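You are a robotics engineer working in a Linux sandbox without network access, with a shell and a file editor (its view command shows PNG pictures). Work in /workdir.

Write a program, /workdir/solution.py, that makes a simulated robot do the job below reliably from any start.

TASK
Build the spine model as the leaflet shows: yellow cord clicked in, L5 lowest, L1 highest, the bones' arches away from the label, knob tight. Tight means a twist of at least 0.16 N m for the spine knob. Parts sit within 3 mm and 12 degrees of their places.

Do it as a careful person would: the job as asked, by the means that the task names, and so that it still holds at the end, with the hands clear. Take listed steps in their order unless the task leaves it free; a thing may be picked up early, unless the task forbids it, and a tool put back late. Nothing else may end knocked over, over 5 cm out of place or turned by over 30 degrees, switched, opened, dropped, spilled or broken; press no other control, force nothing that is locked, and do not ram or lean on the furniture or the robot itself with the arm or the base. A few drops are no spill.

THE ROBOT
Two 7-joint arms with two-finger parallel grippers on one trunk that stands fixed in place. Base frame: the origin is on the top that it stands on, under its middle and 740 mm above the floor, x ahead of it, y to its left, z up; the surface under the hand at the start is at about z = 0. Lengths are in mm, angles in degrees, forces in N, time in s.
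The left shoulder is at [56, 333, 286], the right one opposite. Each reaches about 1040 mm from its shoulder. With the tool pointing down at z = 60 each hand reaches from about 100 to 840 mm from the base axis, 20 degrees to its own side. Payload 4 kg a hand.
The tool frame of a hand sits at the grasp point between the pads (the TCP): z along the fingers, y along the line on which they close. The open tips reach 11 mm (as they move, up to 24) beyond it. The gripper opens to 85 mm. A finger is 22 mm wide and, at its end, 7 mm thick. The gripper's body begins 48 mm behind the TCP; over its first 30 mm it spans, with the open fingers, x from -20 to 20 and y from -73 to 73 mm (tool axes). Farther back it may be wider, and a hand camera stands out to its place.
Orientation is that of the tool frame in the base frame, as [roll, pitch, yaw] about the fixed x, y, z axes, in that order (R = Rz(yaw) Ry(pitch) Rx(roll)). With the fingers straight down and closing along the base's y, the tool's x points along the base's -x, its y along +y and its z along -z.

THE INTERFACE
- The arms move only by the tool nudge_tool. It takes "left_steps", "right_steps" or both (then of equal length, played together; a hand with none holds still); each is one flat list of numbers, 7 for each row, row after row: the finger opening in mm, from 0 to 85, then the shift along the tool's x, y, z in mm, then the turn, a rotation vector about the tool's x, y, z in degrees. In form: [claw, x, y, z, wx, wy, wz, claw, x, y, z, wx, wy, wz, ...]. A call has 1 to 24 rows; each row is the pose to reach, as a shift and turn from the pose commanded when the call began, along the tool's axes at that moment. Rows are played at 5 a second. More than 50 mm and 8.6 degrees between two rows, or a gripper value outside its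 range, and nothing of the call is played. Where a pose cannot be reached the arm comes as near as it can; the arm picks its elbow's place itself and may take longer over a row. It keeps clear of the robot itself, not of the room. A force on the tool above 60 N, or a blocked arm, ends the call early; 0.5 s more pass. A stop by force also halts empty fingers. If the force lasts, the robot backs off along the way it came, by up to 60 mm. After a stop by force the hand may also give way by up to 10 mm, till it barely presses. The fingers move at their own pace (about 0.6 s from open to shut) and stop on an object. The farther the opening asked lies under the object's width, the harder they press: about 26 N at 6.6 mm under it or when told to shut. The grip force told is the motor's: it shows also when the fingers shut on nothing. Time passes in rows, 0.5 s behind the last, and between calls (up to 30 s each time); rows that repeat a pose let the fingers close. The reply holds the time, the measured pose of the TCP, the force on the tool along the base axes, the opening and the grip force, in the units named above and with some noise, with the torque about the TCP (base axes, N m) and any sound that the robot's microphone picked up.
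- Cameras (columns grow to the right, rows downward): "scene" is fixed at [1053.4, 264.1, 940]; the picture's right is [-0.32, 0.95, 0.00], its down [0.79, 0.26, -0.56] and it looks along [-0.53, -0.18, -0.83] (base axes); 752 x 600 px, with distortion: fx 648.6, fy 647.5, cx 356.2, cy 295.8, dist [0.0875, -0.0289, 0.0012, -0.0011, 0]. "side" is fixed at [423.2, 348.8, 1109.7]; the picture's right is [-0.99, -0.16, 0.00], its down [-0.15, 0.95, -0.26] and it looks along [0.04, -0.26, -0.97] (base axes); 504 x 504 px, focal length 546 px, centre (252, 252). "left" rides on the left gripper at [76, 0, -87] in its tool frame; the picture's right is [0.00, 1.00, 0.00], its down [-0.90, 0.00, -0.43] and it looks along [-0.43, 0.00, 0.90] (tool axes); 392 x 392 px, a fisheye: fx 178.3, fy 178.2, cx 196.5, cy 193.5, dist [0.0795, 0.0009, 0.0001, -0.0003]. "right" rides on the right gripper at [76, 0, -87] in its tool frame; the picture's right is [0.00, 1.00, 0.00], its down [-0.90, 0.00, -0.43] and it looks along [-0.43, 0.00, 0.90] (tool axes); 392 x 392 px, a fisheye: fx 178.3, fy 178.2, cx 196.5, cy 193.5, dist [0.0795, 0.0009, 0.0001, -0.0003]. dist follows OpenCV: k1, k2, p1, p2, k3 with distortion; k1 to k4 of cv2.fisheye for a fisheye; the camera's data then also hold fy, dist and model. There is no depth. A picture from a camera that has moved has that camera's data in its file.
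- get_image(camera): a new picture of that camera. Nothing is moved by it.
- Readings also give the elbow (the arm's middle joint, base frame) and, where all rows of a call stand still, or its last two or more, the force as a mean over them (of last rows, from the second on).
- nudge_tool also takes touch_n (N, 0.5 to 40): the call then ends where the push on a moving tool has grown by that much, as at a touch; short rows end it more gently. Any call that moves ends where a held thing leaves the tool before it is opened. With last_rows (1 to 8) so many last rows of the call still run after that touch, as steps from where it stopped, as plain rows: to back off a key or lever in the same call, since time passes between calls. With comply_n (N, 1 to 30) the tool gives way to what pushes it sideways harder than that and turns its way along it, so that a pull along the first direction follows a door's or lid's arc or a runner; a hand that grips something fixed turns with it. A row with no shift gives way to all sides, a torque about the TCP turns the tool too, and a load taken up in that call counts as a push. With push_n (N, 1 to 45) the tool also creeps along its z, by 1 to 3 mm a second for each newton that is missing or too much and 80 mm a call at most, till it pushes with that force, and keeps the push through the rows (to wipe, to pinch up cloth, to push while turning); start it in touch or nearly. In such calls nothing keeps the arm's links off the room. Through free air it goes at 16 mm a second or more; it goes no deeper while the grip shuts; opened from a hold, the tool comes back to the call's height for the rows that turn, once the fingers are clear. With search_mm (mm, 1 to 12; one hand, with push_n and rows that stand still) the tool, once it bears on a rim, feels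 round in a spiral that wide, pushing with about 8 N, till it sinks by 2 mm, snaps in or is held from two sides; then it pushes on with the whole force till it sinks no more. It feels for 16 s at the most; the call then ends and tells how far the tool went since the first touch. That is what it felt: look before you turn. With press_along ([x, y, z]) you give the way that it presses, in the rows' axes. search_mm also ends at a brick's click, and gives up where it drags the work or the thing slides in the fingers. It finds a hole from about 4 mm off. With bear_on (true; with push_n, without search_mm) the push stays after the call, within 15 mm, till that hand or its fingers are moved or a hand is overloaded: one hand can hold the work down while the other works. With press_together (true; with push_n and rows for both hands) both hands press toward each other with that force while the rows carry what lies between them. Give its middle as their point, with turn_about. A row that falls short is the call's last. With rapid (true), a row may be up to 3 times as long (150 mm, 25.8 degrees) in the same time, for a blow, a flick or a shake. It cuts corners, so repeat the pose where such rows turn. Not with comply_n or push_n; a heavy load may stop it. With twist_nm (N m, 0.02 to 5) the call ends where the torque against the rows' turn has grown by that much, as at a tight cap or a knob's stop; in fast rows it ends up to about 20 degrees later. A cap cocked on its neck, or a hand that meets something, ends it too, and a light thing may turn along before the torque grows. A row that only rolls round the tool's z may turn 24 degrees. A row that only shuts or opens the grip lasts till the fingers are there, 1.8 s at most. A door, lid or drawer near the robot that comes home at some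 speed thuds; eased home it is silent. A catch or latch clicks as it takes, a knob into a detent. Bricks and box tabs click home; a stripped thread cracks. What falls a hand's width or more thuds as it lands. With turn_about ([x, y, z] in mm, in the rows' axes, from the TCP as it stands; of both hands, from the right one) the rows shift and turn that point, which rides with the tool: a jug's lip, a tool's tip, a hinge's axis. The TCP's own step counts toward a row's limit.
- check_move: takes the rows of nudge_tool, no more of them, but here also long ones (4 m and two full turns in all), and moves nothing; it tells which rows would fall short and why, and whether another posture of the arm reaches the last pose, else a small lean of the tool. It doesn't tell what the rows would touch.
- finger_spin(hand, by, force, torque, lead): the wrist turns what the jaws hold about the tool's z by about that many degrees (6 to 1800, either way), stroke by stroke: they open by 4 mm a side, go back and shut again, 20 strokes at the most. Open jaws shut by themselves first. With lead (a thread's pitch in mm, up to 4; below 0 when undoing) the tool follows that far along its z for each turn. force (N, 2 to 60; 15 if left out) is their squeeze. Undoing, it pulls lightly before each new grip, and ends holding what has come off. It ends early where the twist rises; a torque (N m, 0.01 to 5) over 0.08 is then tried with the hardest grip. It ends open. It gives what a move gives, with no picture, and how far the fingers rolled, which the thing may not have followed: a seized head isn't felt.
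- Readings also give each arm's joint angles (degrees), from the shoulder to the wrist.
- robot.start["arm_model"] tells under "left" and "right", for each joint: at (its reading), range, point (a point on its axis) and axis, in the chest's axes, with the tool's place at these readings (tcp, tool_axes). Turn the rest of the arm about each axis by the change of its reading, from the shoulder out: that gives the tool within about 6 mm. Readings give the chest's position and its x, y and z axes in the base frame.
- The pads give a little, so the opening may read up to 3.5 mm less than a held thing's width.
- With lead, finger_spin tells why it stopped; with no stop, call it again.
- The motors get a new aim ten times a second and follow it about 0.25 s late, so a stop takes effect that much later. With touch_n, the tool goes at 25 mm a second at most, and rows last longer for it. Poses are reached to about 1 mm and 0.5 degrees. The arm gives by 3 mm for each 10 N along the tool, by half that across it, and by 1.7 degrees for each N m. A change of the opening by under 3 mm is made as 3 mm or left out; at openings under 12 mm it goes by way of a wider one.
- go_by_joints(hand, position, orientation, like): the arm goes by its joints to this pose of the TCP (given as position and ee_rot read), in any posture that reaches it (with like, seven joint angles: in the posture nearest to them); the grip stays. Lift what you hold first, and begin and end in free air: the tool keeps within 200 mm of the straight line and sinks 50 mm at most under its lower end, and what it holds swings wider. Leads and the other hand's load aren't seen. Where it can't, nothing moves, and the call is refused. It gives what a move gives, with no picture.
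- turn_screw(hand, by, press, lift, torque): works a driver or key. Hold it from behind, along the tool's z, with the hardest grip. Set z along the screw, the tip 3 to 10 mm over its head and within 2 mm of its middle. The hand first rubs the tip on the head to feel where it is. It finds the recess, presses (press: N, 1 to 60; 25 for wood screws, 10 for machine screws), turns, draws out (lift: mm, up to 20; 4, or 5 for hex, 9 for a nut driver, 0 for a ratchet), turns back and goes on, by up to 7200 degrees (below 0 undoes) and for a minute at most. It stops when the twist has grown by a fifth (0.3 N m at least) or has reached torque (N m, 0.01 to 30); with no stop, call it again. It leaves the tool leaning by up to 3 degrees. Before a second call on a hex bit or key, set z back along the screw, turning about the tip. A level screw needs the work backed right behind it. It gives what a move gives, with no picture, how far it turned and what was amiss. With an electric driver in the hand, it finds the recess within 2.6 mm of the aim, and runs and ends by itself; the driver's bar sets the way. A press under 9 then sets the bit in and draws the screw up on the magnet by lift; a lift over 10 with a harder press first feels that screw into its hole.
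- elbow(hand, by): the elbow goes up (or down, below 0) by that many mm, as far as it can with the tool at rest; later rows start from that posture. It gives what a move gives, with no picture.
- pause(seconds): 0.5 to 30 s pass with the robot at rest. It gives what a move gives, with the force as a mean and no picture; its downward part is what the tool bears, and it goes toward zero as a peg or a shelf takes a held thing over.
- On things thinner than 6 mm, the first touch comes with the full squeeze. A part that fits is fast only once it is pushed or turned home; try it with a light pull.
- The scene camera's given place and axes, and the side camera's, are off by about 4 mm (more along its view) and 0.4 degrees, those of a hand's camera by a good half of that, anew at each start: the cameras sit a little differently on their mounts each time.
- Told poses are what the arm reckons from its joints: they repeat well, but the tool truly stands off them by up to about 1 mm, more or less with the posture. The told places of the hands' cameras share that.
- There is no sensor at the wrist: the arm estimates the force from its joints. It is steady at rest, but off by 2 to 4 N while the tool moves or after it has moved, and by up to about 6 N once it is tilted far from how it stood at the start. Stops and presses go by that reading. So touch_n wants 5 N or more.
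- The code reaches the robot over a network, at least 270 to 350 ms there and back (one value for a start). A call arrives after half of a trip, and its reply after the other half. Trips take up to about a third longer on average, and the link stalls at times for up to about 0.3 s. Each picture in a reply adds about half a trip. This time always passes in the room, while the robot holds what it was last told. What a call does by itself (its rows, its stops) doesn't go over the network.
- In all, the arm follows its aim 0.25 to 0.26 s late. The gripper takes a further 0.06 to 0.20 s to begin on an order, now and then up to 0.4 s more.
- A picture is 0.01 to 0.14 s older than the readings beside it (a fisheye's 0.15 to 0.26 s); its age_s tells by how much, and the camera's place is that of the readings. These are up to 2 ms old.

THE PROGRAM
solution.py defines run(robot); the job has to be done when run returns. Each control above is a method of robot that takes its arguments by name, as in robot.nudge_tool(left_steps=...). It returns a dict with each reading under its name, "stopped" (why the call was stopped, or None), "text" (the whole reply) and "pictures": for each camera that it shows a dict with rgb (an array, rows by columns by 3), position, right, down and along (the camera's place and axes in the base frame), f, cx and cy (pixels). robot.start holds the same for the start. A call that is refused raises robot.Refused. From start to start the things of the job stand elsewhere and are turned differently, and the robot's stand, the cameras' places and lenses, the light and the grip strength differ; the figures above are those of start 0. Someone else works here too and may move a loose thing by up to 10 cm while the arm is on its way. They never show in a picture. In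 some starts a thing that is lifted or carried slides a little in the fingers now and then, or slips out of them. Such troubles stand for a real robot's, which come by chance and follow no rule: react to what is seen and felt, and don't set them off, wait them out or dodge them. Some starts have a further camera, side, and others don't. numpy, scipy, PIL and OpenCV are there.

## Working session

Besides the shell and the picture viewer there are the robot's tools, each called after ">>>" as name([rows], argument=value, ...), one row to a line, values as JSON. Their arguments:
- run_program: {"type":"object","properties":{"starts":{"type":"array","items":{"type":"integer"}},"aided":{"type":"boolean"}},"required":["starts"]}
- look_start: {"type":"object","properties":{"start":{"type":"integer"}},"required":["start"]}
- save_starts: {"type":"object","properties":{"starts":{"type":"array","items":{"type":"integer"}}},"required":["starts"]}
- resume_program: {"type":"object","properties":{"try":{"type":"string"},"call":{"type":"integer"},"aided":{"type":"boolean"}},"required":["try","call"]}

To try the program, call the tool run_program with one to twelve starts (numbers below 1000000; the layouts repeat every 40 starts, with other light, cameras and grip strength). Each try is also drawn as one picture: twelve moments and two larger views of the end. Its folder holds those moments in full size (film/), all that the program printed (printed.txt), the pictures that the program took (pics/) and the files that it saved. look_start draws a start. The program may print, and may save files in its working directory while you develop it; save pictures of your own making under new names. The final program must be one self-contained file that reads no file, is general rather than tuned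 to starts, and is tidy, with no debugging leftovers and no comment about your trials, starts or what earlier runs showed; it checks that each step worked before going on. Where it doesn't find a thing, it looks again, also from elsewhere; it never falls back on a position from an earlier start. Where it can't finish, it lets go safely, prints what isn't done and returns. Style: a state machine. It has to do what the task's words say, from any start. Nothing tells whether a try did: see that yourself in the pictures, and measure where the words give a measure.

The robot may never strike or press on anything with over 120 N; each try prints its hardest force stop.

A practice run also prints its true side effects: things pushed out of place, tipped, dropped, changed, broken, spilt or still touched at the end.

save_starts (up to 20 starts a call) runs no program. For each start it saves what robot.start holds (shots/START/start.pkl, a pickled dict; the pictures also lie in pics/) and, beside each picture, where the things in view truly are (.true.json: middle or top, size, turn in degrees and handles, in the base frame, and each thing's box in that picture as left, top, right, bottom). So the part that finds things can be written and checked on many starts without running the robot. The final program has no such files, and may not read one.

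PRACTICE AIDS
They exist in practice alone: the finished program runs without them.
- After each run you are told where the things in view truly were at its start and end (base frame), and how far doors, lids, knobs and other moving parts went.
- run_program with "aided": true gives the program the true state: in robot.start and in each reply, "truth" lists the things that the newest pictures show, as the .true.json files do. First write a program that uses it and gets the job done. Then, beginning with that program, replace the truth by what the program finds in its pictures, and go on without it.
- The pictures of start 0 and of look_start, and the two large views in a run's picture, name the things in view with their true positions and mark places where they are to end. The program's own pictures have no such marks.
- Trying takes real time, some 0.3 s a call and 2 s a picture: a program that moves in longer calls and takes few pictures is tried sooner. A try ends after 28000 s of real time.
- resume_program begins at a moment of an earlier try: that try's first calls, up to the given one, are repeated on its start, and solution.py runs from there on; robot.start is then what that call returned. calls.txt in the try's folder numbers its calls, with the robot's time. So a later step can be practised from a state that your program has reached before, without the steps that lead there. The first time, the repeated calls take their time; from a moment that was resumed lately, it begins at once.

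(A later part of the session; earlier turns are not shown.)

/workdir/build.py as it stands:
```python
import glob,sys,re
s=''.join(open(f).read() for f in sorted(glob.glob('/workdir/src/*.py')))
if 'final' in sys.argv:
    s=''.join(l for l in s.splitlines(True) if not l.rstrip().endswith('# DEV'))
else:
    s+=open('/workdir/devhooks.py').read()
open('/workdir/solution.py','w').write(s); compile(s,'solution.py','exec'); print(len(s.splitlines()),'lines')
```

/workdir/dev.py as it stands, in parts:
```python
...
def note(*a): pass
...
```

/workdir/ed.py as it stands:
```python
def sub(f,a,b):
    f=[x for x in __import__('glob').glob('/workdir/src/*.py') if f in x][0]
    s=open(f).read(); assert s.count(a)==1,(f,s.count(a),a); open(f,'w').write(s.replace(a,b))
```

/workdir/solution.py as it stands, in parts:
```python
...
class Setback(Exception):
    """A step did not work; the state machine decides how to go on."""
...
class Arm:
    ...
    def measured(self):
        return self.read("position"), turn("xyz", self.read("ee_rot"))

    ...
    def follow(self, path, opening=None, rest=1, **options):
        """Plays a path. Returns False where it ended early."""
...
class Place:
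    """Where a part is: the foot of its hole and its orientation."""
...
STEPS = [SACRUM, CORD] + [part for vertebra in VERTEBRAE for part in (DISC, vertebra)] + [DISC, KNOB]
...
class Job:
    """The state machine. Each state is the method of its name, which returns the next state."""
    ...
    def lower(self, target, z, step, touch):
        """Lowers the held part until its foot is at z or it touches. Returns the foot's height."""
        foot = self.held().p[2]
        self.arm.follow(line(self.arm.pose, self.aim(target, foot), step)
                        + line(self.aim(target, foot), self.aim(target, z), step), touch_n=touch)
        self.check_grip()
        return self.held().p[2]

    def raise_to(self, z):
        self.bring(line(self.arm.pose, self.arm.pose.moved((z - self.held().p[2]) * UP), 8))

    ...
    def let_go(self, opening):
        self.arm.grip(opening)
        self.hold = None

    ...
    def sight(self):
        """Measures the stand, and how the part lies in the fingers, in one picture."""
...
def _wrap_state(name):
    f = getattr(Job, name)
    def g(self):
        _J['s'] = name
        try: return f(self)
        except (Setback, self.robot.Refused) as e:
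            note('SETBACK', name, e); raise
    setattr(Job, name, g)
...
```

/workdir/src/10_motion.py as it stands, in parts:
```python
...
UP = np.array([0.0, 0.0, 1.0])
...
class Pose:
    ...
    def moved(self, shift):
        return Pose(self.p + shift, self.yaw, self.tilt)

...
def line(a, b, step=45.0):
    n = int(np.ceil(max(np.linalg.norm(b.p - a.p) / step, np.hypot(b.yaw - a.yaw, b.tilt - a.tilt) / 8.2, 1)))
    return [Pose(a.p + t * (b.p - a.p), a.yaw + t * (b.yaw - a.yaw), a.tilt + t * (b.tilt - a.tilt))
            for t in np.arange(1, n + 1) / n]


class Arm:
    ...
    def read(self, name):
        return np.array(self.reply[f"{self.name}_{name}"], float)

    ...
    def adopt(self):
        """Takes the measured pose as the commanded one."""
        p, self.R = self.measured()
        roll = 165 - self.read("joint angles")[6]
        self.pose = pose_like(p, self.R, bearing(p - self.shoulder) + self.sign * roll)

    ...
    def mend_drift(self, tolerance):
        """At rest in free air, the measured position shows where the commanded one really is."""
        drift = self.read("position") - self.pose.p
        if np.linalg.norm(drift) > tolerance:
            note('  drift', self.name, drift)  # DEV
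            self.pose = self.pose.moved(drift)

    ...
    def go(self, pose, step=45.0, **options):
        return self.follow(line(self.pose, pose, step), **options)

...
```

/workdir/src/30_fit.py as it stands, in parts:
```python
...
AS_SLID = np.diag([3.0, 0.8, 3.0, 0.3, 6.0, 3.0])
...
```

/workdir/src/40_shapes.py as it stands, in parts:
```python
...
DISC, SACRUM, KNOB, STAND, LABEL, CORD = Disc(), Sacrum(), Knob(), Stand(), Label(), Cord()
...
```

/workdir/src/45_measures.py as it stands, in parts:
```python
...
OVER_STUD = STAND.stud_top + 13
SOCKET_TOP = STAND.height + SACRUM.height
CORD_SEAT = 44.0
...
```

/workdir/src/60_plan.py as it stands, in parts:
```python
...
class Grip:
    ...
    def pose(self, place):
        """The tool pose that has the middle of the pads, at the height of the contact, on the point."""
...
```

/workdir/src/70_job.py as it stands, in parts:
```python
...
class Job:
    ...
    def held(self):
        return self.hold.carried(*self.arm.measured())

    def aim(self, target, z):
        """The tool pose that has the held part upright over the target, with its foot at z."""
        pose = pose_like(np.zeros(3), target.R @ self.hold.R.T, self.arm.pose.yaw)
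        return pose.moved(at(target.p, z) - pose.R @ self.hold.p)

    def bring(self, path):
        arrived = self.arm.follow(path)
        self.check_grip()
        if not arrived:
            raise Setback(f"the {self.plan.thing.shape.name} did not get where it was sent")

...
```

```bash
cd /workdir; cat src/60_plan.py; cat dev.py
```

```text
def finger_reach(opening):
    """How far the fingertips stand beyond the TCP."""
    return np.sqrt(57 ** 2 - (opening / 2 - 5.5) ** 2) - 32.6


def hand_boxes(opening):
    """The hand as boxes in the tool frame (low corner, high corner), mirrored about y = 0."""
    half, tip = opening / 2, finger_reach(opening)
    return np.array([[(-11, half, tip - 37), (11, half + 8.5, tip)],
                     [(-19, -1, -48), (19, min(half + 32, 75), tip - 33)],
                     [(-20, -1, -80), (20, 73, -48)],
                     [(-38, -1, -100), (38, 66, -78)],
                     [(-47, -1, -360), (47, 47, -100)],
                     [(38, -1, -135), (102, 20, -75)],
                     [(0, -1, -175), (82, 47, -125)]])


def padded(points, margin):
    return np.c_[points, np.full(len(points), margin)]


ROBOT_BODY = np.concatenate([padded(column(0, 600)[::3], 28), padded(column(0, 60)[::3], 46)]
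                            + [padded(column(0, 300)[::3] + [60, y, 0], 48) for y in (-330, 330)])
REAR_WALL_X = -90.0
NEIGHBOUR_Y, NEIGHBOUR_Z = -420.0, 280.0


def hand_gap(pose, opening, obstacles):
    """The least room between the hand and the obstacles, the table, the wall or the next workplace."""
    boxes, obstacles = hand_boxes(opening), np.r_[obstacles, ROBOT_BODY]
    low = pose.p + np.array([(boxes[1:] * side * axis).min(1).sum(1) for side in ([1, 1, 1], [1, -1, 1])
                             for axis in pose.R]).reshape(2, 3, -1).min(0).T
    table = low[:, 2].min() - 8
    room = min(low[:, 0].min() - REAR_WALL_X, np.maximum(low[:, 1] - NEIGHBOUR_Y, low[:, 2] - NEIGHBOUR_Z).min())
    local = (obstacles[:, :3] - pose.p) @ pose.R
    local[:, 1] = np.abs(local[:, 1])
    outside = np.maximum(np.maximum(boxes[:, None, 0] - local, local - boxes[:, None, 1]), 0)
    return min(table + 10 * (table > 0), room, float((np.linalg.norm(outside, axis=2) - obstacles[:, 3]).min()))


def point_gap(points, obstacles):
    return float((distance.cdist(points, obstacles[:, :3]) - obstacles[:, 3]).min())


def path_gap(arm, path, opening, obstacles, load=None):
    """The least room along a path for the hand, the arm and a load given in the tool frame."""
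    gap, tall = np.inf, obstacles[obstacles[:, 2] > 100]
    for a, b in zip(path, path[1:]):
        for pose in line(a, b, 16.0):
            gap = min(gap, hand_gap(pose, opening, obstacles), point_gap(arm.links(pose), tall) - 46)
            if load is not None:
                gap = min(gap, point_gap(pose.p + load @ pose.R.T, np.r_[obstacles, ROBOT_BODY]) - 5)
            if gap < 0:
                return gap
    return gap


class Grip:
    """A way to hold a part: where the pads meet it, the hand's turn and tilt, and the fingertips' height."""

    def __init__(self, point, yaw, width, floor, opening, tilt=0.0, skew=0.0, slack=2.0, effort=0.0):
        self.point, self.yaw, self.tilt, self.skew = np.array(point, float), yaw + skew, tilt, skew
        self.width, self.floor, self.opening, self.slack = width, floor, opening, slack
        self.effort = effort + abs(tilt) / 20 + (skew / 15) ** 2 + max(tilt, 0) / 25

    def pose(self, place):
        """The tool pose that has the middle of the pads, at the height of the contact, on the point."""
        yaw, angle = place.yaw + self.yaw, np.radians(abs(self.tilt))
        depth, slope = self.point[2] - self.floor, max(np.tan(angle), 1e-6)
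        middle = (min(depth / slope, 22 / np.cos(angle) - depth * slope) - depth * slope) / 2
        tip = place(at(self.point, self.floor + 11 * np.sin(angle)))
        tip = tip + np.sign(self.tilt) * (11 * np.cos(angle) - middle) * heading(yaw)
        return Pose(tip, yaw, self.tilt).back(finger_reach(self.width))

    def holds(self, width):
        return abs(width - self.width) < self.slack


def working_grips(shape):
    """Grips from above that let the part be put in its place."""
    if shape is DISC:
        return [Grip((0, 0, 5), yaw, 48.8, 1.2, 60) for yaw in (90, 270)]
    if shape is SACRUM:
        return [Grip((0, 11, 28), yaw, 55.2, 13, 72) for yaw in (0, 180)]
    if shape is KNOB:
        return [Grip((0, 0, 9), yaw, 29.2, 4, 44) for yaw in range(0, 360, 20)]
    if shape is CORD:
        return [Grip((0, 0, 167), yaw, 8.0, 153, 32, slack=3) for yaw in range(0, 360, 20)]
    return [Grip((0, 0, 14), yaw, shape.width - 0.1, 5, shape.width + 14, slack=1.4, effort=effort)
            for yaw, effort in ((90, 0.0), (270, 0.6))]


def fetching_grips(shape):
    """Any grips that will do to carry the part to a better spot."""
    if shape is DISC:
        handles = [((0, 0, 5), 90, 41, 1.2, 60, 10), ((0, 0, 5), 0, 39, 1.2, 54, 10)]
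    elif shape is SACRUM:
        handles = [((0, 11, 28), 0, 62, 12, 82, 10)]
    elif shape is KNOB:
        handles = [((0, 0, 8), yaw, 29, 2, 44, 3) for yaw in (0, 60, 120)]
    elif shape is CORD:
        handles = []
    else:
        handles = [((0, -1, 14), 90, shape.width - 2, 4, shape.width + 12, 5), ((0, 64, 13), 90, 10, 3, 30, 7),
                   ((43, 32, 19.5), 10, 9, 3, 24, 6.5), ((-43, 32, 19.5), -10, 9, 3, 24, 6.5)]
    return [Grip(point, yaw + flip, width, floor, opening, tilt, skew, slack)
            for point, yaw, width, floor, opening, slack in handles for flip in (0, 180)
            for tilt in (0, -15, -25, -35, -42, -49, -56, -63, 15, 30, 45)
            for skew in (range(-40, 41, 10) if shape is DISC else range(-32, 33, 8))]


class Layout:
    """What is known of the things on the table and on the stand."""

    def __init__(self):
        self.loose, self.built, self.failed_grasps = [], [], []
        self.stand = self.leaflet = self.block = self.bare = None

    def seat(self):
        """The height at which the next part comes to rest on the rod."""
        return STAND.height + sum(shape.height for shape in self.built if shape is not CORD)

    def on_stand(self, z, local=(0, 0, 0), turned=0.0):
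        return Place(at(self.stand(local), z), self.stand.yaw + turned)

    def next_place(self):
        """Where the next part is to end."""
        if STEPS[len(self.built)] is CORD:
            return self.on_stand(CORD_SEAT, SACRUM.socket)
        return self.on_stand(self.seat())

    def model(self):
        parts, z = [padded(self.stand(STAND.solid), 3), padded(self.stand(column(28, 242)), 14)], STAND.height
        for shape in self.built:
            if shape is CORD:
                parts.append(Thing(CORD, self.on_stand(CORD_SEAT, SACRUM.socket)).solid(14))
            else:
                parts.append(Thing(shape, self.on_stand(z)).solid(8))
                z += shape.height
        return np.concatenate(parts)

    def obstacles(self, without=None):
        """Points to keep clear of, each with its margin."""
        parts = [self.model()]
        parts += [thing.solid(14 if thing.shape is CORD else 2.5) for thing in self.loose if thing is not without]
        if self.block is not None:
            parts.append(padded(self.block(CORD.block), 4))
        if self.leaflet is not None:
            parts.append(padded(self.leaflet(LEAFLET), np.minimum(8 + LEAFLET[:, 2] / 10, 17)))
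        return np.concatenate(parts)

    def free_spots(self, thing):
        """Bare spots of the table with room around them for the hand, whichever way the thing lies."""
        obstacles = np.r_[self.obstacles(thing), ROBOT_BODY + [0, 0, 0, 90]]
        spots = TABLE[self.bare][::7]
        room = distance.cdist(spots[:, :2], obstacles[:, :2]) - obstacles[:, 3]
        needed = np.where(obstacles[:, 2] > 60, 125, thing.shape.radius + 28)
        return spots[(room > needed).all(1) & (spots[:, 0] > 200)]

    def failures(self, grasp):
        """How often much the same grasp has failed."""
        return sum(np.linalg.norm(grasp.p - other.p) < 20 and np.trace(grasp.R.T @ other.R) > 2.8
                   for other in self.failed_grasps)


class Plan:
    """How one part is picked up, and where the hand then takes it: to the stand or, as a fetch, to a better spot."""

    def __init__(self, arm, thing, grip, effort):
        self.arm, self.thing, self.grip, self.effort = arm, thing, grip, effort
        self.fetch = False
        self.way_out = None

    @property
    def grasp(self):
        return self.arm.wound(self.grip.pose(self.thing.place))

    def way_in(self, layout):
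        """The way to the grasp, or None where something stands in it."""
        grasp, obstacles = self.grasp, layout.obstacles(self.thing)
        hover = grasp.back(HOVER)
        way = self.arm.route(self.arm.pose, hover)
        clear = (path_gap(self.arm, [hover, grasp], self.grip.opening, obstacles) > 0
                 and path_gap(self.arm, way, 85, np.r_[obstacles, self.thing.solid(1)]) > 0)
        return way + [grasp] if clear else None

    def ways_out(self, layout, arms, start):
        """Clear ways for the held part, the best first."""
        grasp, shape, obstacles = self.grasp, self.thing.shape, layout.obstacles(self.thing)
        load = (self.thing.place(np.r_[shape.solid, shape.solid * [1, 1, 0]]) - grasp.p) @ grasp.R
        for goal in islice(goals_on_table(layout, arms, self), 3) if self.fetch else goals_on_stand(layout, self):
            ways = ([start] + way for way in self.ways_to(goal, start, layout.stand))
            yield from islice((way for way in ways if path_gap(self.arm, way if self.fetch else way[:-1],
                                                               self.grip.width, obstacles, load) > 0), 2)

    def ways_to(self, goal, start, stand):
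        """A part is carried low and raised only beside the stand. The cord hangs too low to pass over the rod."""
        arm, side = self.arm, bearing(start.p - stand.p)
        if self.fetch:
            goal = goal.moved(LIFT * UP)
            yield arm.arc(start, goal)
        elif self.thing.shape is CORD:
            sweep = wrap(bearing(goal.p - stand.p) - side)
            stops = [Pose(at(stand.p, 285) + 45 * heading(side + share * sweep), goal.yaw)
                     for share in np.linspace(0, 1, 2 + int(abs(sweep) / 40))]
            yield arm.route(start, stops[0]) + stops[1:] + line(stops[-1], goal)
        else:
            for reach, turned in product((125, 160, 200), (0, 35, -35, 70, -70)):
                spot = at(stand.p, start.p[2]) + reach * heading(side + turned)
                stop = Pose(spot, bearing(spot - arm.shoulder) + arm.sign * arm.roll(goal))
                if reach < apart(start.p, stand.p) and arm.reaches(stop):
                    yield arm.arc(start, stop) + arm.route(stop, goal)
        yield arm.route(start, goal)


def plans_for(layout, arms, thing, grips):
    """The plans that leave the hand room at the part, the easiest first."""
    others = layout.obstacles(thing)
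    near = others[np.linalg.norm(others[:, :2] - thing.place.p[:2], axis=1) < 420]
    near, tall = np.r_[near, thing.solid(0.8)], others[others[:, 2] > 100]
    plans = []
    for arm in arms:
        for grip in grips:
            plan = Plan(arm, thing, grip, grip.effort + 0.7 * arm.parked)
            grasp = plan.grasp
            if not (arm.reaches(grasp) and arm.reaches(grasp.back(HOVER))) or layout.failures(grasp) > 1:
                continue
            if min(hand_gap(grasp, grip.opening, near), point_gap(arm.links(grasp), tall) - 46) > 0:
                room = min(hand_gap(grasp, grip.opening, others), point_gap(arm.links(grasp), tall) - 60)
                plan.effort += max(0, 1 - room / 12) + max(0, abs(arm.roll(grasp) - 170) - 145) / 15
                plan.effort += max(0, 1 - (arm.span - arm.stretch(grasp)) / 20) + 2 * layout.failures(grasp)
                plans.append(plan)
    return plans


def goals_on_stand(layout, plan):
    """The hand's poses that hold the part just above its way onto the stand."""
    shape, grip = plan.thing.shape, plan.grip
    if shape is CORD:
        places = [layout.on_stand(SOCKET_TOP + 14, SACRUM.socket, 270 + skew - grip.yaw) for skew in (0, -16, 16)]
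    elif shape is KNOB:
        facing = bearing(layout.stand.p - plan.arm.shoulder) - layout.stand.yaw - grip.yaw
        places = [layout.on_stand(OVER_STUD, turned=facing + plan.arm.sign * roll) for roll in (180, 120, 240)]
    else:
        places = [layout.on_stand(OVER_STUD, turned=turned) for turned in np.arange(0, 360, shape.period)]
        places.sort(key=lambda place: abs(wrap(place.yaw + grip.yaw - layout.stand.yaw - 90)))
    return list(filter(plan.arm.reaches, (plan.arm.wound(grip.pose(place)) for place in places)))


def goals_on_table(layout, arms, plan):
    """The hand's poses that set a fetched part down where an arm that works at the stand can pick it up."""
    arm, thing = plan.arm, plan.thing
    workers = [a for a in arms if 225 < apart(layout.stand.p, a.shoulder) < 660]
    spots = [spot for spot in layout.free_spots(thing) if any(320 < apart(spot, a.shoulder) < 650 for a in workers)]
    obstacles = layout.obstacles(thing)
    for spot in sorted(spots, key=lambda spot: apart(spot, thing.centre()))[:400:4]:
        swing = bearing(spot - arm.shoulder) - bearing(thing.centre() - arm.shoulder)
        for yaw in thing.place.yaw + swing + np.array([0, 30, -30]):
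            pose = arm.wound(plan.grip.pose(Place(spot - turn("z", yaw) @ thing.shape.middle, yaw)))
            if arm.reaches(pose) and apart(arm.wrist(pose), arm.shoulder) > 290:
                way = [pose.moved(LIFT * UP), pose, pose.back(HOVER)]
                if path_gap(arm, way, plan.grip.opening, obstacles) > 4:
                    yield pose
                    break


def options(layout, arms, things):
    """Plans for any one of the things: first those that go straight to the stand, then fetches."""
    plans = [plan for thing in things for plan in plans_for(layout, arms, thing, working_grips(thing.shape))]
    plans.sort(key=lambda plan: plan.effort + min(apart(plan.thing.centre(), layout.stand.p), 200) / 40)
    yield from (plan for plan in plans if goals_on_stand(layout, plan))
    plans = [plan for thing in things for plan in plans_for(layout, arms, thing, fetching_grips(thing.shape))]
    for plan in sorted(plans, key=lambda plan: (plan.effort // 1.5, plan.arm.parked, plan.effort)):
        plan.fetch = True
        yield plan


def close_views(layout, arm):
    """Sets of poses from which the camera sees one thing from nearby and from three sides, the best set first."""
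    sets = []
    for thing in layout.loose:
        facing = bearing(thing.centre() - arm.shoulder)
        poses = [Pose(at(thing.centre(), thing.shape.height + 55), facing + arm.sign * roll) for roll in (30, 150, 270)]
        if thing.shape is not CORD and 330 < apart(thing.centre(), arm.shoulder) < 640:
            room = path_gap(arm, [arm.above(poses[0])] + poses + [arm.above(poses[2])], 85, layout.obstacles())
            sets += [(min(room, 30) + 25 * (thing.shape is DISC), poses)] * (room > 8)
    return [poses for _, poses in sorted(sets, key=lambda entry: -entry[0])]
import glob,pickle,sys
import lib0
from lib0 import show,data,ortho
for f in sorted(glob.glob('/workdir/src/*.py')):
    exec(compile(open(f).read(),f,'exec'))
X,Y=np.eye(3)[:2]
def cpic(run,d):
    return Picture(d['pic'],pickle.load(open(glob.glob(f'/workdir/runs/{run}/mount_{d["arm"]}.pkl')[0],'rb')))
def cortho(P,pl,z,x0,x1,y0,y1,res,grid=10):
    a=np.arange(x0,x1,res); b=np.arange(y1,y0,-res)
    L=np.stack(np.broadcast_arrays(a[None,:],b[:,None],z),-1)
    uv=P.project(pl(L)).astype(np.float32)
    im=cv2.remap(np.ascontiguousarray(P.data['rgb']),uv[...,0],uv[...,1],cv2.INTER_CUBIC)
    if grid:
        for g in np.arange(np.ceil(x0/grid)*grid,x1,grid):
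            for h in np.arange(np.ceil(y0/grid)*grid,y1,grid):
                cv2.circle(im,(int(round((g-x0)/res)),int(round((y1-h)/res))),1 if (g or h) else 3,(255,0,0),-1)
    return im
LEVEL={(88,86):5,(84,86):4,(90,85):3,(82,85):2,(74,84):1}
def level(t): return LEVEL[tuple(int(v) for v in t['size'][:2])]
def tplace(t):
    n=t['name']; pl=Place(at(t['centre'],0),t['yaw'])
    if n=='vertebra': return Place(pl([0,-(t['size'][1]-31-level(t))/2,0]),t['yaw'])
    if n=='sacrum': return Place(pl([0,-11,0]),t['yaw'])
    return pl
def shots():
    from stats import truth
    import os
    for s in sorted(int(x) for x in os.listdir('/workdir/shots')):
        st=pickle.load(open(f'/workdir/shots/{s}/start.pkl','rb'))
        yield s,[Picture(st['pictures'][c],np.zeros(6)) for c in('left','right')],truth(s)
KIND={'spinal disc':DISC,'sacrum':SACRUM,'spine knob':KNOB,'yellow nerve cord':CORD}
def tshape(t): return VERTEBRAE[5-level(t)] if t['name']=='vertebra' else KIND.get(t['name'])
def tlayout(T):
    L=Layout()
    for t in T:
        sh=tshape(t)
        if sh is CORD: L.block=Place(at(t['centre'],6)); L.loose.append(Thing(CORD,L.block))
        elif sh: L.loose.append(Thing(sh,tplace(t)))
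        elif t['name']=='spine stand': L.stand=tplace(t)
        elif t['name']=='leaflet': L.leaflet=Place(tplace(t)([0,-96.5,0]),t['yaw'])
    if L.leaflet is None: L.leaflet=Place([680,-185,0],180)
    L.bare=(np.abs(TABLE[...,1])<310)&(TABLE[...,0]<1000)
    return L
SH={s.name:s for s in [DISC,SACRUM,KNOB,CORD,STAND]+VERTEBRAE}
def note(*a): pass
def pics(run):
    L=pickle.load(open(glob.glob(f'/workdir/runs/{run}/pics.pkl')[0],'rb'))
    for d in L:
        d['pic']['rgb']=cv2.imdecode(d['pic']['rgb'],1)
        for k in('stand','hold','place'): d[k]=d[k] and Place(d[k][0],R=d[k][1])
        d['shape']=SH.get(d['shape'])
    return L
def pic(d,mount=None): return Picture(d['pic'],d['mount'] if mount is None else mount,d['width'])
def draw(P,fits=(),pts=(),k=3,crop=None):
    im=cv2.resize(np.ascontiguousarray(P.data['rgb']),None,fx=k,fy=k,interpolation=cv2.INTER_CUBIC)
    q=lambda uv:tuple(int(round(v)) for v in (np.array(uv)+0.5)*k-0.5)
    for f in fits:
        for uv,e,w in zip(P.project(f.place(f.local)),f.edge,f.weight):
            cv2.circle(im,q(uv),1,(255,0,0) if w>0.3 else (0,0,255),-1)
    for p in pts:
        for uv in P.project(np.atleast_2d(p)): cv2.circle(im,q(uv),1,(0,255,0),-1)
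    if crop: im=im[crop[1]*k:crop[3]*k,crop[0]*k:crop[2]*k]
    return im
```

```bash
cd /workdir; for s in 2 3 32 13 26; do echo == $s; grep -E "plan knob|near knob|grip knob|held knob|stud knob|spin" runs/021_start$s/log.txt | cut -c1-170; done
```

```text
== 2
698 p80 plan knob right  [0.00 0.00 9.00] 0.00 0.00 [279.9 -43.5 27.7] 52.5 [536.1 45.1 282.7] 180.0 5 28
709 p82 near knob [2.22 0.06 0.00] 0.00 0.95
714 p82 grip knob 29.0 [-0.31 0.22 -0.17]
723 p83 held knob 0.78 [-1.03 0.07 0.00] [0.00 0.00 -1.15]
728 p83 stud knob (0 0) [-0.19 -0.14 241.8] [-0.40 -0.20 1.70]
730 p84 held knob 0.82 [0.20 -0.07 0.00] [0.00 0.00 -2.50]
734 p84 stud knob (0 0) [-0.24 -0.10 242.3] [-0.10 -1.00 3.10]
736 p85 held knob 0.77 [0.13 0.10 0.00] [0.00 0.00 1.33]
740 p85 stud knob (0 1) [0.90 1.22 241.9] [0.10 -0.90 1.60]
742 p86 held knob 0.86 [-0.09 0.36 0.00] [0.00 0.00 3.81]
746 p86 stud knob (0 -1) [-0.38 -0.96 241.8] [0.80 -0.60 2.00]
748 p87 held knob 0.86 [-0.07 -0.36 0.00] [0.00 0.00 -4.09]
752 p87 stud knob (1.80 0) [1.25 -0.32 242.1] [0.00 0.00 3.10]
754 p88 held knob 0.86 [0.26 0.24 0.00] [-0.00 0.00 3.57]
758 p88 stud knob (-1.80 0) [-1.70 0.13 241.8] [0.10 0.00 1.80]
760 p89 held knob 0.80 [-0.02 -0.01 0.00] [0.00 0.00 -1.52]
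764 p89 stud knob (0 2) [0.45 1.73 242.1] [0.20 -1.00 1.70]
766 p90 held knob 0.82 [-0.18 0.18 0.00] [-0.00 0.00 2.98]
770 p90 stud knob (0 -2) [-0.31 -1.94 242.0] [1.00 0.10 2.40]
772 p91 held knob 0.80 [0.10 0.05 0.00] [0.00 0.00 -0.91]
777 p91 stud knob (2 1.30) [2.37 1.50 242.3] [-0.40 -1.20 2.70]
778 p92 held knob 0.84 [-0.06 -0.09 0.00] [0.00 0.00 -3.98]
783 p92 stud knob (-2 -1.30) [-2.37 -1.25 242.0] [-0.50 -0.80 2.30]
784 p93 held knob 0.85 [0.06 -0.38 0.00] [0.00 0.00 -3.17]
789 p93 stud knob (2 -1.30) [2.06 -0.60 241.8] [-0.40 1.10 1.80]
790 p94 held knob 0.86 [-0.53 0.09 0.00] [0.00 0.00 -0.07]
796 p94 stud knob (-2 1.30) [-2.12 1.87 235.9] [0.70 0.60 1.80]
858 p94 spin 890.0  [536.1 44.5 261.5] [-0.22 0.10 0.12]
930 p94 spin 900.0  [536.7 44.4 259.1] [-0.06 0.08 0.06]
980 p94 spin 361.0 the twist at the wrist rose to the torque asked for [536.7 43.9 258.2] [-0.01 -0.04 0.17]
991 p94 spin 1.00 the twist at the wrist rose to the torque asked for [536.7 44.1 258.2] [-0.16 0.25 0.22]
== 3
817 p91 plan knob left  [0.00 0.00 9.00] 0.00 0.00 [236.2 21.5 27.7] 60.3 [340.5 -74.1 282.7] 180.0 17 24
829 p93 near knob [-0.22 -0.80 0.00] 0.00 0.93
835 p93 grip knob 30.1 [-0.14 0.42 0.03]
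842 p94 held knob 0.80 [-1.09 -0.22 0.00] [-0.00 0.00 -5.07]
847 p94 stud knob (0 0) [0.82 1.11 235.5] [0.70 -0.40 -0.40]
910 p94 spin 870.0  [339.8 -75.3 261.4] [0.12 0.14 0.12]
970 p94 spin 710.0  [339.9 -74.8 259.3] [-0.12 0.37 -0.07]
1036 p94 spin 579.0 the twist at the wrist rose to the torque asked for [339.3 -74.8 258.0] [-0.08 0.06 -0.05]
1048 p94 spin 2.00 the twist at the wrist rose to the torque asked for [339.1 -74.7 257.9] [0.02 0.47 0.03]
== 32
780 p91 plan knob left  [0.00 0.00 9.00] 0.00 0.00 [162.0 -62.2 27.7] 75.4 [452.0 38.8 282.7] 180.0 5 28
793 p93 near knob [-2.51 0.30 0.00] 0.00 0.82
798 p93 grip knob 29.9 [0.11 -0.10 -0.47]
807 p94 held knob 0.77 [-1.35 0.84 0.00] [0.00 0.00 -2.61]
811 p94 stud knob (0 0) [-0.24 0.30 241.9] [0.40 -0.70 1.10]
813 p95 held knob 0.76 [0.33 -0.22 0.00] [0.00 0.00 -3.40]
818 p95 stud knob (0 0) [1.91 0.43 236.2] [-0.90 -0.40 0.00]
882 p95 spin 920.0  [451.1 38.1 258.1] [0.10 0.14 -0.09]
954 p95 spin 900.0  [450.8 38.1 253.6] [0.01 0.16 0.01]
993 p95 spin 322.0 the twist at the wrist rose to the torque asked for [451.1 38.5 252.7] [0.08 0.12 0.08]
1006 p95 spin 1.00 the twist at the wrist rose to the torque asked for [451.1 38.5 252.6] [0.11 0.04 -0.04]
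== 13
654 p74 plan knob right  [0.00 0.00 9.00] 0.00 0.00 [253.7 90.1 27.7] 65.2 [471.6 34.5 282.7] 180.0 4 27
665 p76 near knob [1.97 -1.46 0.00] 0.00 1.00
670 p76 grip knob 30.0 [-0.47 0.14 0.23]
679 p77 held knob 0.80 [-1.05 0.35 0.00] [-0.00 0.00 0.31]
684 p77 stud knob (0 0) [0.51 0.23 241.9] [-0.80 0.60 1.40]
685 p78 held knob 0.84 [-0.00 -0.44 0.00] [-0.00 0.00 -3.61]
690 p78 stud knob (0 0) [0.20 -0.27 242.2] [-1.90 0.10 1.30]
691 p79 held knob 0.78 [0.03 0.07 0.00] [-0.00 0.00 -0.77]
696 p79 stud knob (0 1) [-0.92 0.82 241.8] [-0.10 0.20 1.40]
697 p80 held knob 0.78 [0.15 0.08 0.00] [-0.00 0.00 -0.65]
702 p80 stud knob (0 -1) [0.41 -1.00 241.9] [-0.10 -0.20 0.50]
703 p81 held knob 0.85 [-0.07 -0.24 0.00] [-0.00 0.00 -3.41]
708 p81 stud knob (1.80 0) [1.26 1.04 236.3] [0.40 -2.00 7.10]
772 p81 spin 910.0  [471.2 33.8 261.5] [0.17 0.17 -0.04]
832 p81 spin 710.0  [471.7 33.7 260.5] [0.20 -0.03 -0.20]
904 p81 spin 531.0 the twist at the wrist rose to the torque asked for [472.2 34.0 259.0] [0.12 -0.12 -0.11]
916 p81 spin 1.00 the twist at the wrist rose to the torque asked for [472.4 34.2 258.9] [-0.02 0.01 -0.03]
== 26
802 p83 plan knob left  [0.00 0.00 9.00] 0.00 0.00 [170.0 126.3 27.7] 61.6 [532.6 161.2 282.7] 180.0 5 31
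816 p85 near knob [0.21 0.44 0.00] 0.00 0.98
822 p85 grip knob 29.5 [-0.07 -0.08 -0.07]
832 p86 held knob 0.80 [-0.60 0.30 0.00] [0.00 0.00 -5.01]
836 p86 stud knob (0 0) [0.38 0.21 241.7] [0.50 -2.10 0.50]
837 p87 held knob 0.80 [0.33 -0.34 0.00] [0.00 0.00 -4.79]
842 p87 stud knob (0 0) [-0.33 0.06 241.9] [-0.20 -0.60 0.10]
843 p88 held knob 0.80 [0.19 -0.31 0.00] [-0.00 0.00 -5.86]
848 p88 stud knob (0 1) [0.05 0.25 242.0] [-2.20 -1.50 0.80]
849 p89 held knob 0.82 [0.37 0.43 0.00] [0.00 0.00 -6.59]
854 p89 stud knob (0 -1) [0.27 -0.74 236.2] [0.00 -0.60 0.70]
917 p89 spin 920.0  [533.2 161.7 261.7] [0.16 0.14 -0.08]
989 p89 spin 900.0  [532.2 161.7 261.4] [0.29 0.08 -0.06]
1028 p89 spin 322.0 the twist at the wrist rose to the torque asked for [532.7 161.5 261.0] [0.21 -0.13 -0.11]
1040 p89 spin 2.00 the twist at the wrist rose to the torque asked for [532.9 161.8 260.7] [-0.05 0.19 -0.02]
```

```bash
cd /workdir; cat > /tmp/a.py <<'EOF'
from ed import sub
sub('job', """WIGGLES = [(0, 0, 0), (0, 0.8, 0), (0, -0.8, 0), (0, 0, 4), (0, 0, -4), (1.2, 0, 0), (-1.2, 0, 0)]""",
"""WIGGLES = [(0, 0, 0), (0, 0, 4), (0, 0, -4), (0, 0.8, 0), (0, -0.8, 0), (1.2, 0, 0), (-1.2, 0, 0)]""")
sub('job', """            self.bring(line(arm.pose, self.aim(target, OVER_STUD - 5), 15))
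            foot""", """            self.bring(line(arm.pose, self.aim(target, OVER_STUD - 5), 15))
            arm.mend_drift(0.8)
            foot""")
sub('job', """            if foot > STAND.stud_top - 2.5:
""", """            if foot > STAND.stud_top - (2.5 if shape is KNOB else 7):
""")
sub('job', """            self.bring(line(arm.pose, self.aim(target, SOCKET_TOP + 10), 15))
""", """            self.bring(line(arm.pose, self.aim(target, SOCKET_TOP + 10), 15))
            arm.mend_drift(0.8)
""")
sub('job', """                if "snap" in arm.reply["text"]:
""", """                if "snap" in arm.reply["text"]:
                    arm.adopt()
                    arm.go(arm.pose.moved((CORD_SEAT - self.held().p[2]) * UP))
                    note('unloaded', self.held().p, arm.read('force'))  # DEV
""")
sub('find', """    if freedoms is AS_SLID and abs(tilt) < (5.5 if shape is DISC else 2.6) and abs(after.p[2] - before.p[2]) < 2.6:""",
"""    sunk = abs(after.p[2] - before.p[2]) > 2.6 and shape is not DISC
    if freedoms is AS_SLID and abs(tilt) < (5.5 if shape is DISC else 2.6) and not sunk:""")
EOF
python - < /tmp/a.py; grep -A3 -E "^[0-9]+ p[0-9]+ cord" runs/021_start2/log.txt | cut -c1-260;  grep -A3 -E "^[0-9]+ p[0-9]+ cord" runs/021_start26/log.txt | cut -c1-260
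```

```text
173 p19 cord (0 0) [0.38 -0.52 45.3] [1.00 1.30 5.30]
177 p19   reply plug_in [509.0 38.9 219.8] 8.90 (heard: snap)
177 p19 push [3.02 -1.19 42.3] [-2.70 3.20 22.8]
179 p19   drift left [1.34 -0.93 14.4]
171 p19 cord (0 0) [0.58 -0.23 45.0] [-0.80 -1.70 4.50]
174 p19   reply plug_in [549.3 137.0 221.4] 8.80 (heard: snap)
174 p19 push [3.82 -2.52 44.0] [-1.80 -1.80 24.8]
176 p19   drift left [1.69 -0.97 16.0]
```

```bash
cd /workdir; cat > /tmp/a.py <<'EOF'
from ed import sub
sub('job', """                    arm.adopt()
                    arm.go(arm.pose.moved((CORD_SEAT - self.held().p[2]) * UP))
                    note('unloaded', self.held().p, arm.read('force'))  # DEV
                    self.let_go(30)
""", """                    note('pushed', arm.pose.p, arm.measured()[0], arm.read('force'))  # DEV
                    self.let_go(30)
                    note('unloaded', arm.pose.p, arm.measured()[0], arm.read('force'))  # DEV
""")
EOF
python - < /tmp/a.py
cat > /tmp/knobtest.py <<'EOF'

STEPS[:] = [KNOB]
_find_parts = find_parts
def _thread(self):
    arm, shape = self.arm, self.plan.thing.shape
    for x, y in [(0, 0), (2, 0), (0, -2.5), (-3, 1), (0, 0)]:
        self.sight()
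        stand, yaw = self.layout.stand, self.held().yaw
        target = Place(stand([x, y, 0]), yaw)
        self.bring(line(arm.pose, self.aim(target, OVER_STUD - 5), 15))
        arm.mend_drift(0.8)
        foot = self.lower(target, STAND.stud_top - 10, step=2, touch=7)
        note('stud', shape.name, (x, y), stand.R.T @ (self.held().p - stand.p), arm.read('force'), stand.p, stand.yaw)
        if foot > 239.5:
            arm.follow([arm.pose] * 2, search_mm=4, push_n=8)
            note('search', arm.reply['stopped'], arm.reply['text'][-400:], stand.R.T @ (self.held().p - stand.p), arm.read('force'))
            arm.adopt()
        self.raise_to(OVER_STUD)
    self.sight()
    self.setbacks = 99
    raise Setback('done')
Job.thread = _thread
_wrap_state('thread')
EOF
python build.py; cat /tmp/knobtest.py >> solution.py
```

```text
1654 lines
```

>>> run_program(starts=[2,13,26])

```text
start 2: the program ran to its end; ended at 191 s after 84 calls; force stops 0; side effects: none; picture: runs/022_start2/film.png
truly, at the start (base frame, mm): spine stand middle [536.0, 45.0, 121.0], turned 100.0 degrees; sacrum middle [353.0, -167.0, 18.0], turned -31.0 degrees; spinal disc middle [389.0, 82.0, 5.0], turned -29.0 degrees; vertebra middle [773.0, 187.0, 15.0], turned 75.0 degrees; spinal disc middle [302.0, 85.0, 5.0], turned -65.0 degrees; vertebra middle [809.0, 35.0, 15.0], turned 155.0 degrees; spinal disc middle [213.0, 267.0, 5.0], turned -60.0 degrees; vertebra middle [633.0, 252.0, 15.0], turned 102.0 degrees; spinal disc middle [351.0, -10.0, 5.0], turned -110.0 degrees; vertebra middle [533.0, -108.0, 15.0], turned -67.0 degrees; spinal disc middle [510.0, 223.0, 5.0], turned -140.0 degrees; vertebra middle [994.0, 70.0, 15.0], turned 167.0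 degrees; spinal disc middle [215.0, -71.0, 5.0], turned -127.0 degrees; yellow nerve cord middle [180.0, 37.0, 96.0], turned -106.0 degrees; spine knob middle [281.0, -43.0, 8.0], turned 166.0 degrees; leaflet middle [737.0, -286.0, 133.0], turned 178.0 degrees
truly, at the end (base frame, mm): spine stand middle [536.0, 45.0, 121.0], turned 100.0 degrees; sacrum middle [353.0, -167.0, 18.0], turned -31.0 degrees; spinal disc middle [389.0, 82.0, 5.0], turned -29.0 degrees; vertebra middle [773.0, 187.0, 15.0], turned 75.0 degrees; spinal disc middle [302.0, 85.0, 5.0], turned -65.0 degrees; vertebra middle [809.0, 35.0, 15.0], turned 155.0 degrees; spinal disc middle [213.0, 267.0, 5.0], turned -60.0 degrees; vertebra middle [633.0, 252.0, 15.0], turned 102.0 degrees; spinal disc middle [351.0, -10.0, 5.0], turned -110.0 degrees; vertebra middle [533.0, -108.0, 15.0], turned -67.0 degrees; spinal disc middle [510.0, 223.0, 5.0], turned -140.0 degrees; vertebra middle [994.0, 70.0, 15.0], turned 167.0 degrees; spinal disc middle [215.0, -71.0, 5.0], turned -127.0 degrees; yellow nerve cord middle [180.0, 35.0, 96.0], turned -106.0 degrees; spine knob middle [241.0, 14.0, 8.0], turned 168.0 degrees; muscle stimulator middle [295.0, -790.0, 37.0], turned 0.0 degrees
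Setback in thread: done.
Not done: knob.

start 13: the program ran to its end; ended at 168 s after 73 calls; force stops 0; side effects: none; picture: runs/022_start13/film.png
truly, at the start (base frame, mm): spine stand middle [472.0, 34.0, 121.0], turned 177.0 degrees; sacrum middle [325.0, -55.0, 18.0], turned 176.0 degrees; spinal disc middle [254.0, 161.0, 5.0], turned 83.0 degrees; vertebra middle [709.0, 146.0, 15.0], turned -163.0 degrees; spinal disc middle [321.0, 27.0, 5.0], turned 91.0 degrees; vertebra middle [749.0, -59.0, 15.0], turned -153.0 degrees; spinal disc middle [325.0, -150.0, 5.0], turned -155.0 degrees; vertebra middle [529.0, 214.0, 15.0], turned -25.0 degrees; spinal disc middle [158.0, 142.0, 5.0], turned -129.0 degrees; vertebra middle [626.0, -22.0, 15.0], turned 169.0 degrees; spinal disc middle [508.0, -162.0, 5.0], turned -94.0 degrees; vertebra middle [885.0, 56.0, 15.0], turned -179.0 degrees; spinal disc middle [364.0, 161.0, 5.0], turned -7.0 degrees; yellow nerve cord middle [226.0, -87.0, 96.0], turned -118.0 degrees; spine knob middle [256.0, 89.0, 8.0], turned -1.0 degrees; cord block middle [226.0, -87.0, 16.0], turned 152.0 degrees
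truly, at the end (base frame, mm): spine stand middle [472.0, 35.0, 121.0], turned 177.0 degrees; sacrum middle [325.0, -55.0, 18.0], turned 176.0 degrees; spinal disc middle [254.0, 161.0, 5.0], turned 83.0 degrees; vertebra middle [709.0, 146.0, 15.0], turned -163.0 degrees; spinal disc middle [321.0, 27.0, 5.0], turned 91.0 degrees; vertebra middle [749.0, -59.0, 15.0], turned -153.0 degrees; spinal disc middle [325.0, -150.0, 5.0], turned -155.0 degrees; vertebra middle [529.0, 214.0, 15.0], turned -25.0 degrees; spinal disc middle [158.0, 142.0, 5.0], turned -129.0 degrees; vertebra middle [626.0, -22.0, 15.0], turned 169.0 degrees; spinal disc middle [508.0, -162.0, 5.0], turned -94.0 degrees; vertebra middle [885.0, 56.0, 15.0], turned -179.0 degrees; spinal disc middle [364.0, 161.0, 5.0], turned -7.0 degrees; yellow nerve cord middle [226.0, -87.0, 96.0], turned -118.0 degrees; spine knob middle [309.0, 115.0, 8.0], turned -3.0 degrees; muscle stimulator middle [295.0, -790.0, 37.0], turned 0.0 degrees
Setback in thread: done.
Not done: knob.

start 26: the program ran to its end; ended at 370 s after 195 calls; force stops 0; side effects: none; picture: runs/022_start26/film.png
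truly, at the start (base frame, mm): spine stand middle [532.0, 163.0, 121.0], turned -148.0 degrees; sacrum middle [354.0, -178.0, 18.0], turned -16.0 degrees; spinal disc middle [192.0, 222.0, 5.0], turned 121.0 degrees; vertebra middle [808.0, -76.0, 15.0], turned 93.0 degrees; spinal disc middle [285.0, 63.0, 5.0], turned -175.0 degrees; vertebra middle [680.0, -76.0, 15.0], turned -169.0 degrees; spinal disc middle [138.0, -198.0, 5.0], turned 19.0 degrees; vertebra middle [716.0, 109.0, 15.0], turned -59.0 degrees; spinal disc middle [508.0, 28.0, 5.0], turned 12.0 degrees; vertebra middle [555.0, -80.0, 15.0], turned 24.0 degrees; spinal disc middle [398.0, 149.0, 5.0], turned -5.0 degrees; vertebra middle [943.0, 39.0, 15.0], turned -152.0 degrees; spinal disc middle [147.0, 41.0, 5.0], turned 116.0 degrees; yellow nerve cord middle [164.0, -41.0, 96.0], turned -73.0 degrees; spine knob middle [170.0, 127.0, 8.0], turned 125.0 degrees; leaflet middle [697.0, -287.0, 133.0], turned -174.0 degrees
truly, at the end (base frame, mm): spine stand middle [532.0, 163.0, 121.0], turned -148.0 degrees; sacrum middle [354.0, -178.0, 18.0], turned -16.0 degrees; spinal disc middle [192.0, 222.0, 5.0], turned 121.0 degrees; vertebra middle [808.0, -76.0, 15.0], turned 93.0 degrees; spinal disc middle [285.0, 63.0, 5.0], turned -175.0 degrees; vertebra middle [680.0, -76.0, 15.0], turned -169.0 degrees; spinal disc middle [138.0, -198.0, 5.0], turned 19.0 degrees; vertebra middle [716.0, 109.0, 15.0], turned -59.0 degrees; spinal disc middle [508.0, 28.0, 5.0], turned 12.0 degrees; vertebra middle [555.0, -80.0, 15.0], turned 24.0 degrees; spinal disc middle [398.0, 149.0, 5.0], turned -5.0 degrees; vertebra middle [943.0, 39.0, 15.0], turned -152.0 degrees; spinal disc middle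 [147.0, 41.0, 5.0], turned 116.0 degrees; yellow nerve cord middle [164.0, -41.0, 96.0], turned -73.0 degrees; spine knob middle [170.0, 127.0, 8.0], turned 125.0 degrees; muscle stimulator middle [245.0, -790.0, 37.0], turned 0.0 degrees
Setback in calibrate: too little is in view to check the camera.
Setback in calibrate: too little is in view to check the camera.
Setback in calibrate: too little is in view to check the camera.
Setback in calibrate: too little is in view to check the camera.
Setback in calibrate: too little is in view to check the camera.
Setback in calibrate: too little is in view to check the camera.
Setback in calibrate: too little is in view to check the camera.
Setback in calibrate: too little is in view to check the camera.
Setback in calibrate: too little is in view to check the camera.
Not done: knob.
```

```bash
cd /workdir; for s in 2 13; do echo == $s; grep -E "mount|stud knob|search|held|drift" runs/022_start$s/log.txt | cut -c1-700; done
```

```text
== 2
88 p12 mount [1.76 -1.25 0.31 -0.41 0.14 -0.25] 0.17 ((knob 7) (stand 3))
116 p15 held knob 0.82 [-1.00 0.60 0.00] [0.00 0.00 4.67]
118 p15   drift left [-0.38 0.40 -1.70]
121 p15 stud knob (0 0) [-0.41 0.90 235.8] [1.00 -0.60 -0.70] [535.9 45.0 0.00] 100.3
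123 p16 held knob 0.82 [0.07 0.03 0.00] [-0.00 0.00 4.40]
127 p16 stud knob (2 0) [2.17 -0.73 242.1] [0.80 -0.60 2.60] [535.7 45.0 0.00] 100.7
134 p16   reply thread [537.3 43.7 264.0] 28.7 (stopped in row 3 (left hand): it sank and bears again, or is held from two sides; the commanded pose is now the measured one)
134 p16 search stopped in row 3 (left hand): it sank and bears again, or is held from two sides; the commanded pose is now the measured one 3.1, 92.5, 32.8]
stopped in row 3 (left hand): it sank and bears again, or is held from two sides; the commanded pose is now the measured one [-0.72 0.59 236.0] [1.70 0.00 -1.50]
136 p17 held knob 0.82 [0.18 -0.26 0.00] [0.00 0.00 -5.17]
140 p17 stud knob (0 -2.50) [0.09 -2.65 241.9] [0.60 0.20 0.60] [536.1 45.1 0.00] 100.5
146 p17   reply thread [537.4 43.8 263.9] 28.7 (stopped in row 3 (left hand): it sank and bears again, or is held from two sides; the commanded pose is now the measured one)
146 p17 search stopped in row 3 (left hand): it sank and bears again, or is held from two sides; the commanded pose is now the measured one 3.1, 92.5, 32.8]
stopped in row 3 (left hand): it sank and bears again, or is held from two sides; the commanded pose is now the measured one [-0.60 0.55 235.9] [0.80 -0.50 0.20]
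148 p18 held knob 0.77 [-0.06 -0.05 0.00] [0.00 0.00 -4.10]
152 p18 stud knob (-3 1) [-2.72 0.64 242.0] [-0.60 -1.00 -0.20] [536.2 45.2 0.00] 100.4
160 p18   reply thread [537.6 43.9 263.9] 28.7 (stopped in row 3 (left hand): it sank and bears again, or is held from two sides; the commanded pose is now the measured one)
160 p18 search stopped in row 3 (left hand): it sank and bears again, or is held from two sides; the commanded pose is now the measured one -3.1, 92.5, 32.8]
stopped in row 3 (left hand): it sank and bears again, or is held from two sides; the commanded pose is now the measured one [-0.56 0.54 235.9] [2.40 -0.40 -0.40]
162 p19 held knob 0.77 [-0.05 0.27 0.00] [-0.00 0.00 3.89]
167 p19 stud knob (0 0) [-0.70 0.59 235.9] [1.50 -0.10 -0.70] [536.0 45.2 0.00] 100.6
168 p20 held knob 0.80 [0.34 -0.17 0.00] [0.00 0.00 -5.20]
191 p20   drift left [4.85 0.41 -1.60]
== 13
31 p2   drift left [0.20 2.50 0.80]
59 p7 mount [-0.04 2.94 3.59 0.44 0.11 0.05] 0.13 ((stand 3) (knob 3))
87 p10 held knob 0.70 [0.33 1.31 0.00] [0.00 0.00 -7.35]
89 p10   drift left [0.61 -1.51 -0.41]
91 p10 stud knob (0 0) [-0.11 0.08 241.4] [-0.60 0.30 1.80] [471.6 33.9 0.00] 177.8
96 p10   reply thread [469.7 36.2 261.8] 30.0 (stopped in row 3 (left hand): it sank and bears again, or is held from two sides; the commanded pose is now the measured one)
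96 p10 search stopped in row 3 (left hand): it sank and bears again, or is held from two sides; the commanded pose is now the measured one .6, 92.6, 33.1]
stopped in row 3 (left hand): it sank and bears again, or is held from two sides; the commanded pose is now the measured one [1.49 -0.29 234.9] [-0.80 0.20 1.90]
97 p11 held knob 0.70 [-0.63 -0.30 0.00] [0.00 0.00 -7.74]
102 p11 stud knob (2 0) [2.12 -0.33 234.9] [0.20 -0.60 1.90] [471.7 34.6 0.00] 177.6
104 p12 held knob 0.72 [-0.03 -0.14 0.00] [0.00 0.00 -8.55]
109 p12 stud knob (0 -2.50) [-0.31 -1.90 240.8] [-1.20 0.30 2.00] [471.6 34.6 0.00] 177.8
115 p12   reply thread [469.7 35.9 261.7] 30.0 (stopped in row 3 (left hand): it sank and bears again, or is held from two sides; the commanded pose is now the measured one)
115 p12 search stopped in row 3 (left hand): it sank and bears again, or is held from two sides; the commanded pose is now the measured one 6, 92.6, 33.1]
stopped in row 3 (left hand): it sank and bears again, or is held from two sides; the commanded pose is now the measured one [1.64 -0.11 234.8] [-0.70 1.20 1.50]
116 p13 held knob 0.72 [-0.10 -0.15 0.00] [0.00 0.00 -8.57]
121 p13 stud knob (-3 1) [-3.13 0.84 240.8] [-1.50 0.90 2.80] [471.8 34.5 0.00] 177.8
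128 p13   reply thread [479.4 33.0 262.1] 30.0 (stopped in row 3 (left hand): it sank and bears again, or is held from two sides; the commanded pose is now the measured one)
128 p13 search stopped in row 3 (left hand): it sank and bears again, or is held from two sides; the commanded pose is now the measured one .6, 92.6, 33.1]
stopped in row 3 (left hand): it sank and bears again, or is held from two sides; the commanded pose is now the measured one [-7.82 2.34 235.2] [0.20 1.50 1.80]
130 p14 held knob 0.78 [-0.46 0.24 0.00] [-0.00 0.00 -5.56]
132 p14   drift left [-0.67 0.08 -0.60]
134 p14 stud knob (0 0) [-0.68 0.40 240.6] [-1.30 0.60 2.10] [472.0 34.5 0.00] 178.4
141 p14   reply thread [469.6 36.2 261.3] 30.0 (stopped in row 3 (left hand): it sank and bears again, or is held from two sides; the commanded pose is now the measured one)
141 p14 search stopped in row 3 (left hand): it sank and bears again, or is held from two sides; the commanded pose is now the measured one .6, 92.6, 33.1]
stopped in row 3 (left hand): it sank and bears again, or is held from two sides; the commanded pose is now the measured one [2.64 -0.66 234.4] [0.40 -0.30 1.20]
142 p15 held knob 0.80 [0.16 -0.10 0.00] [-0.00 0.00 -7.15]
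```

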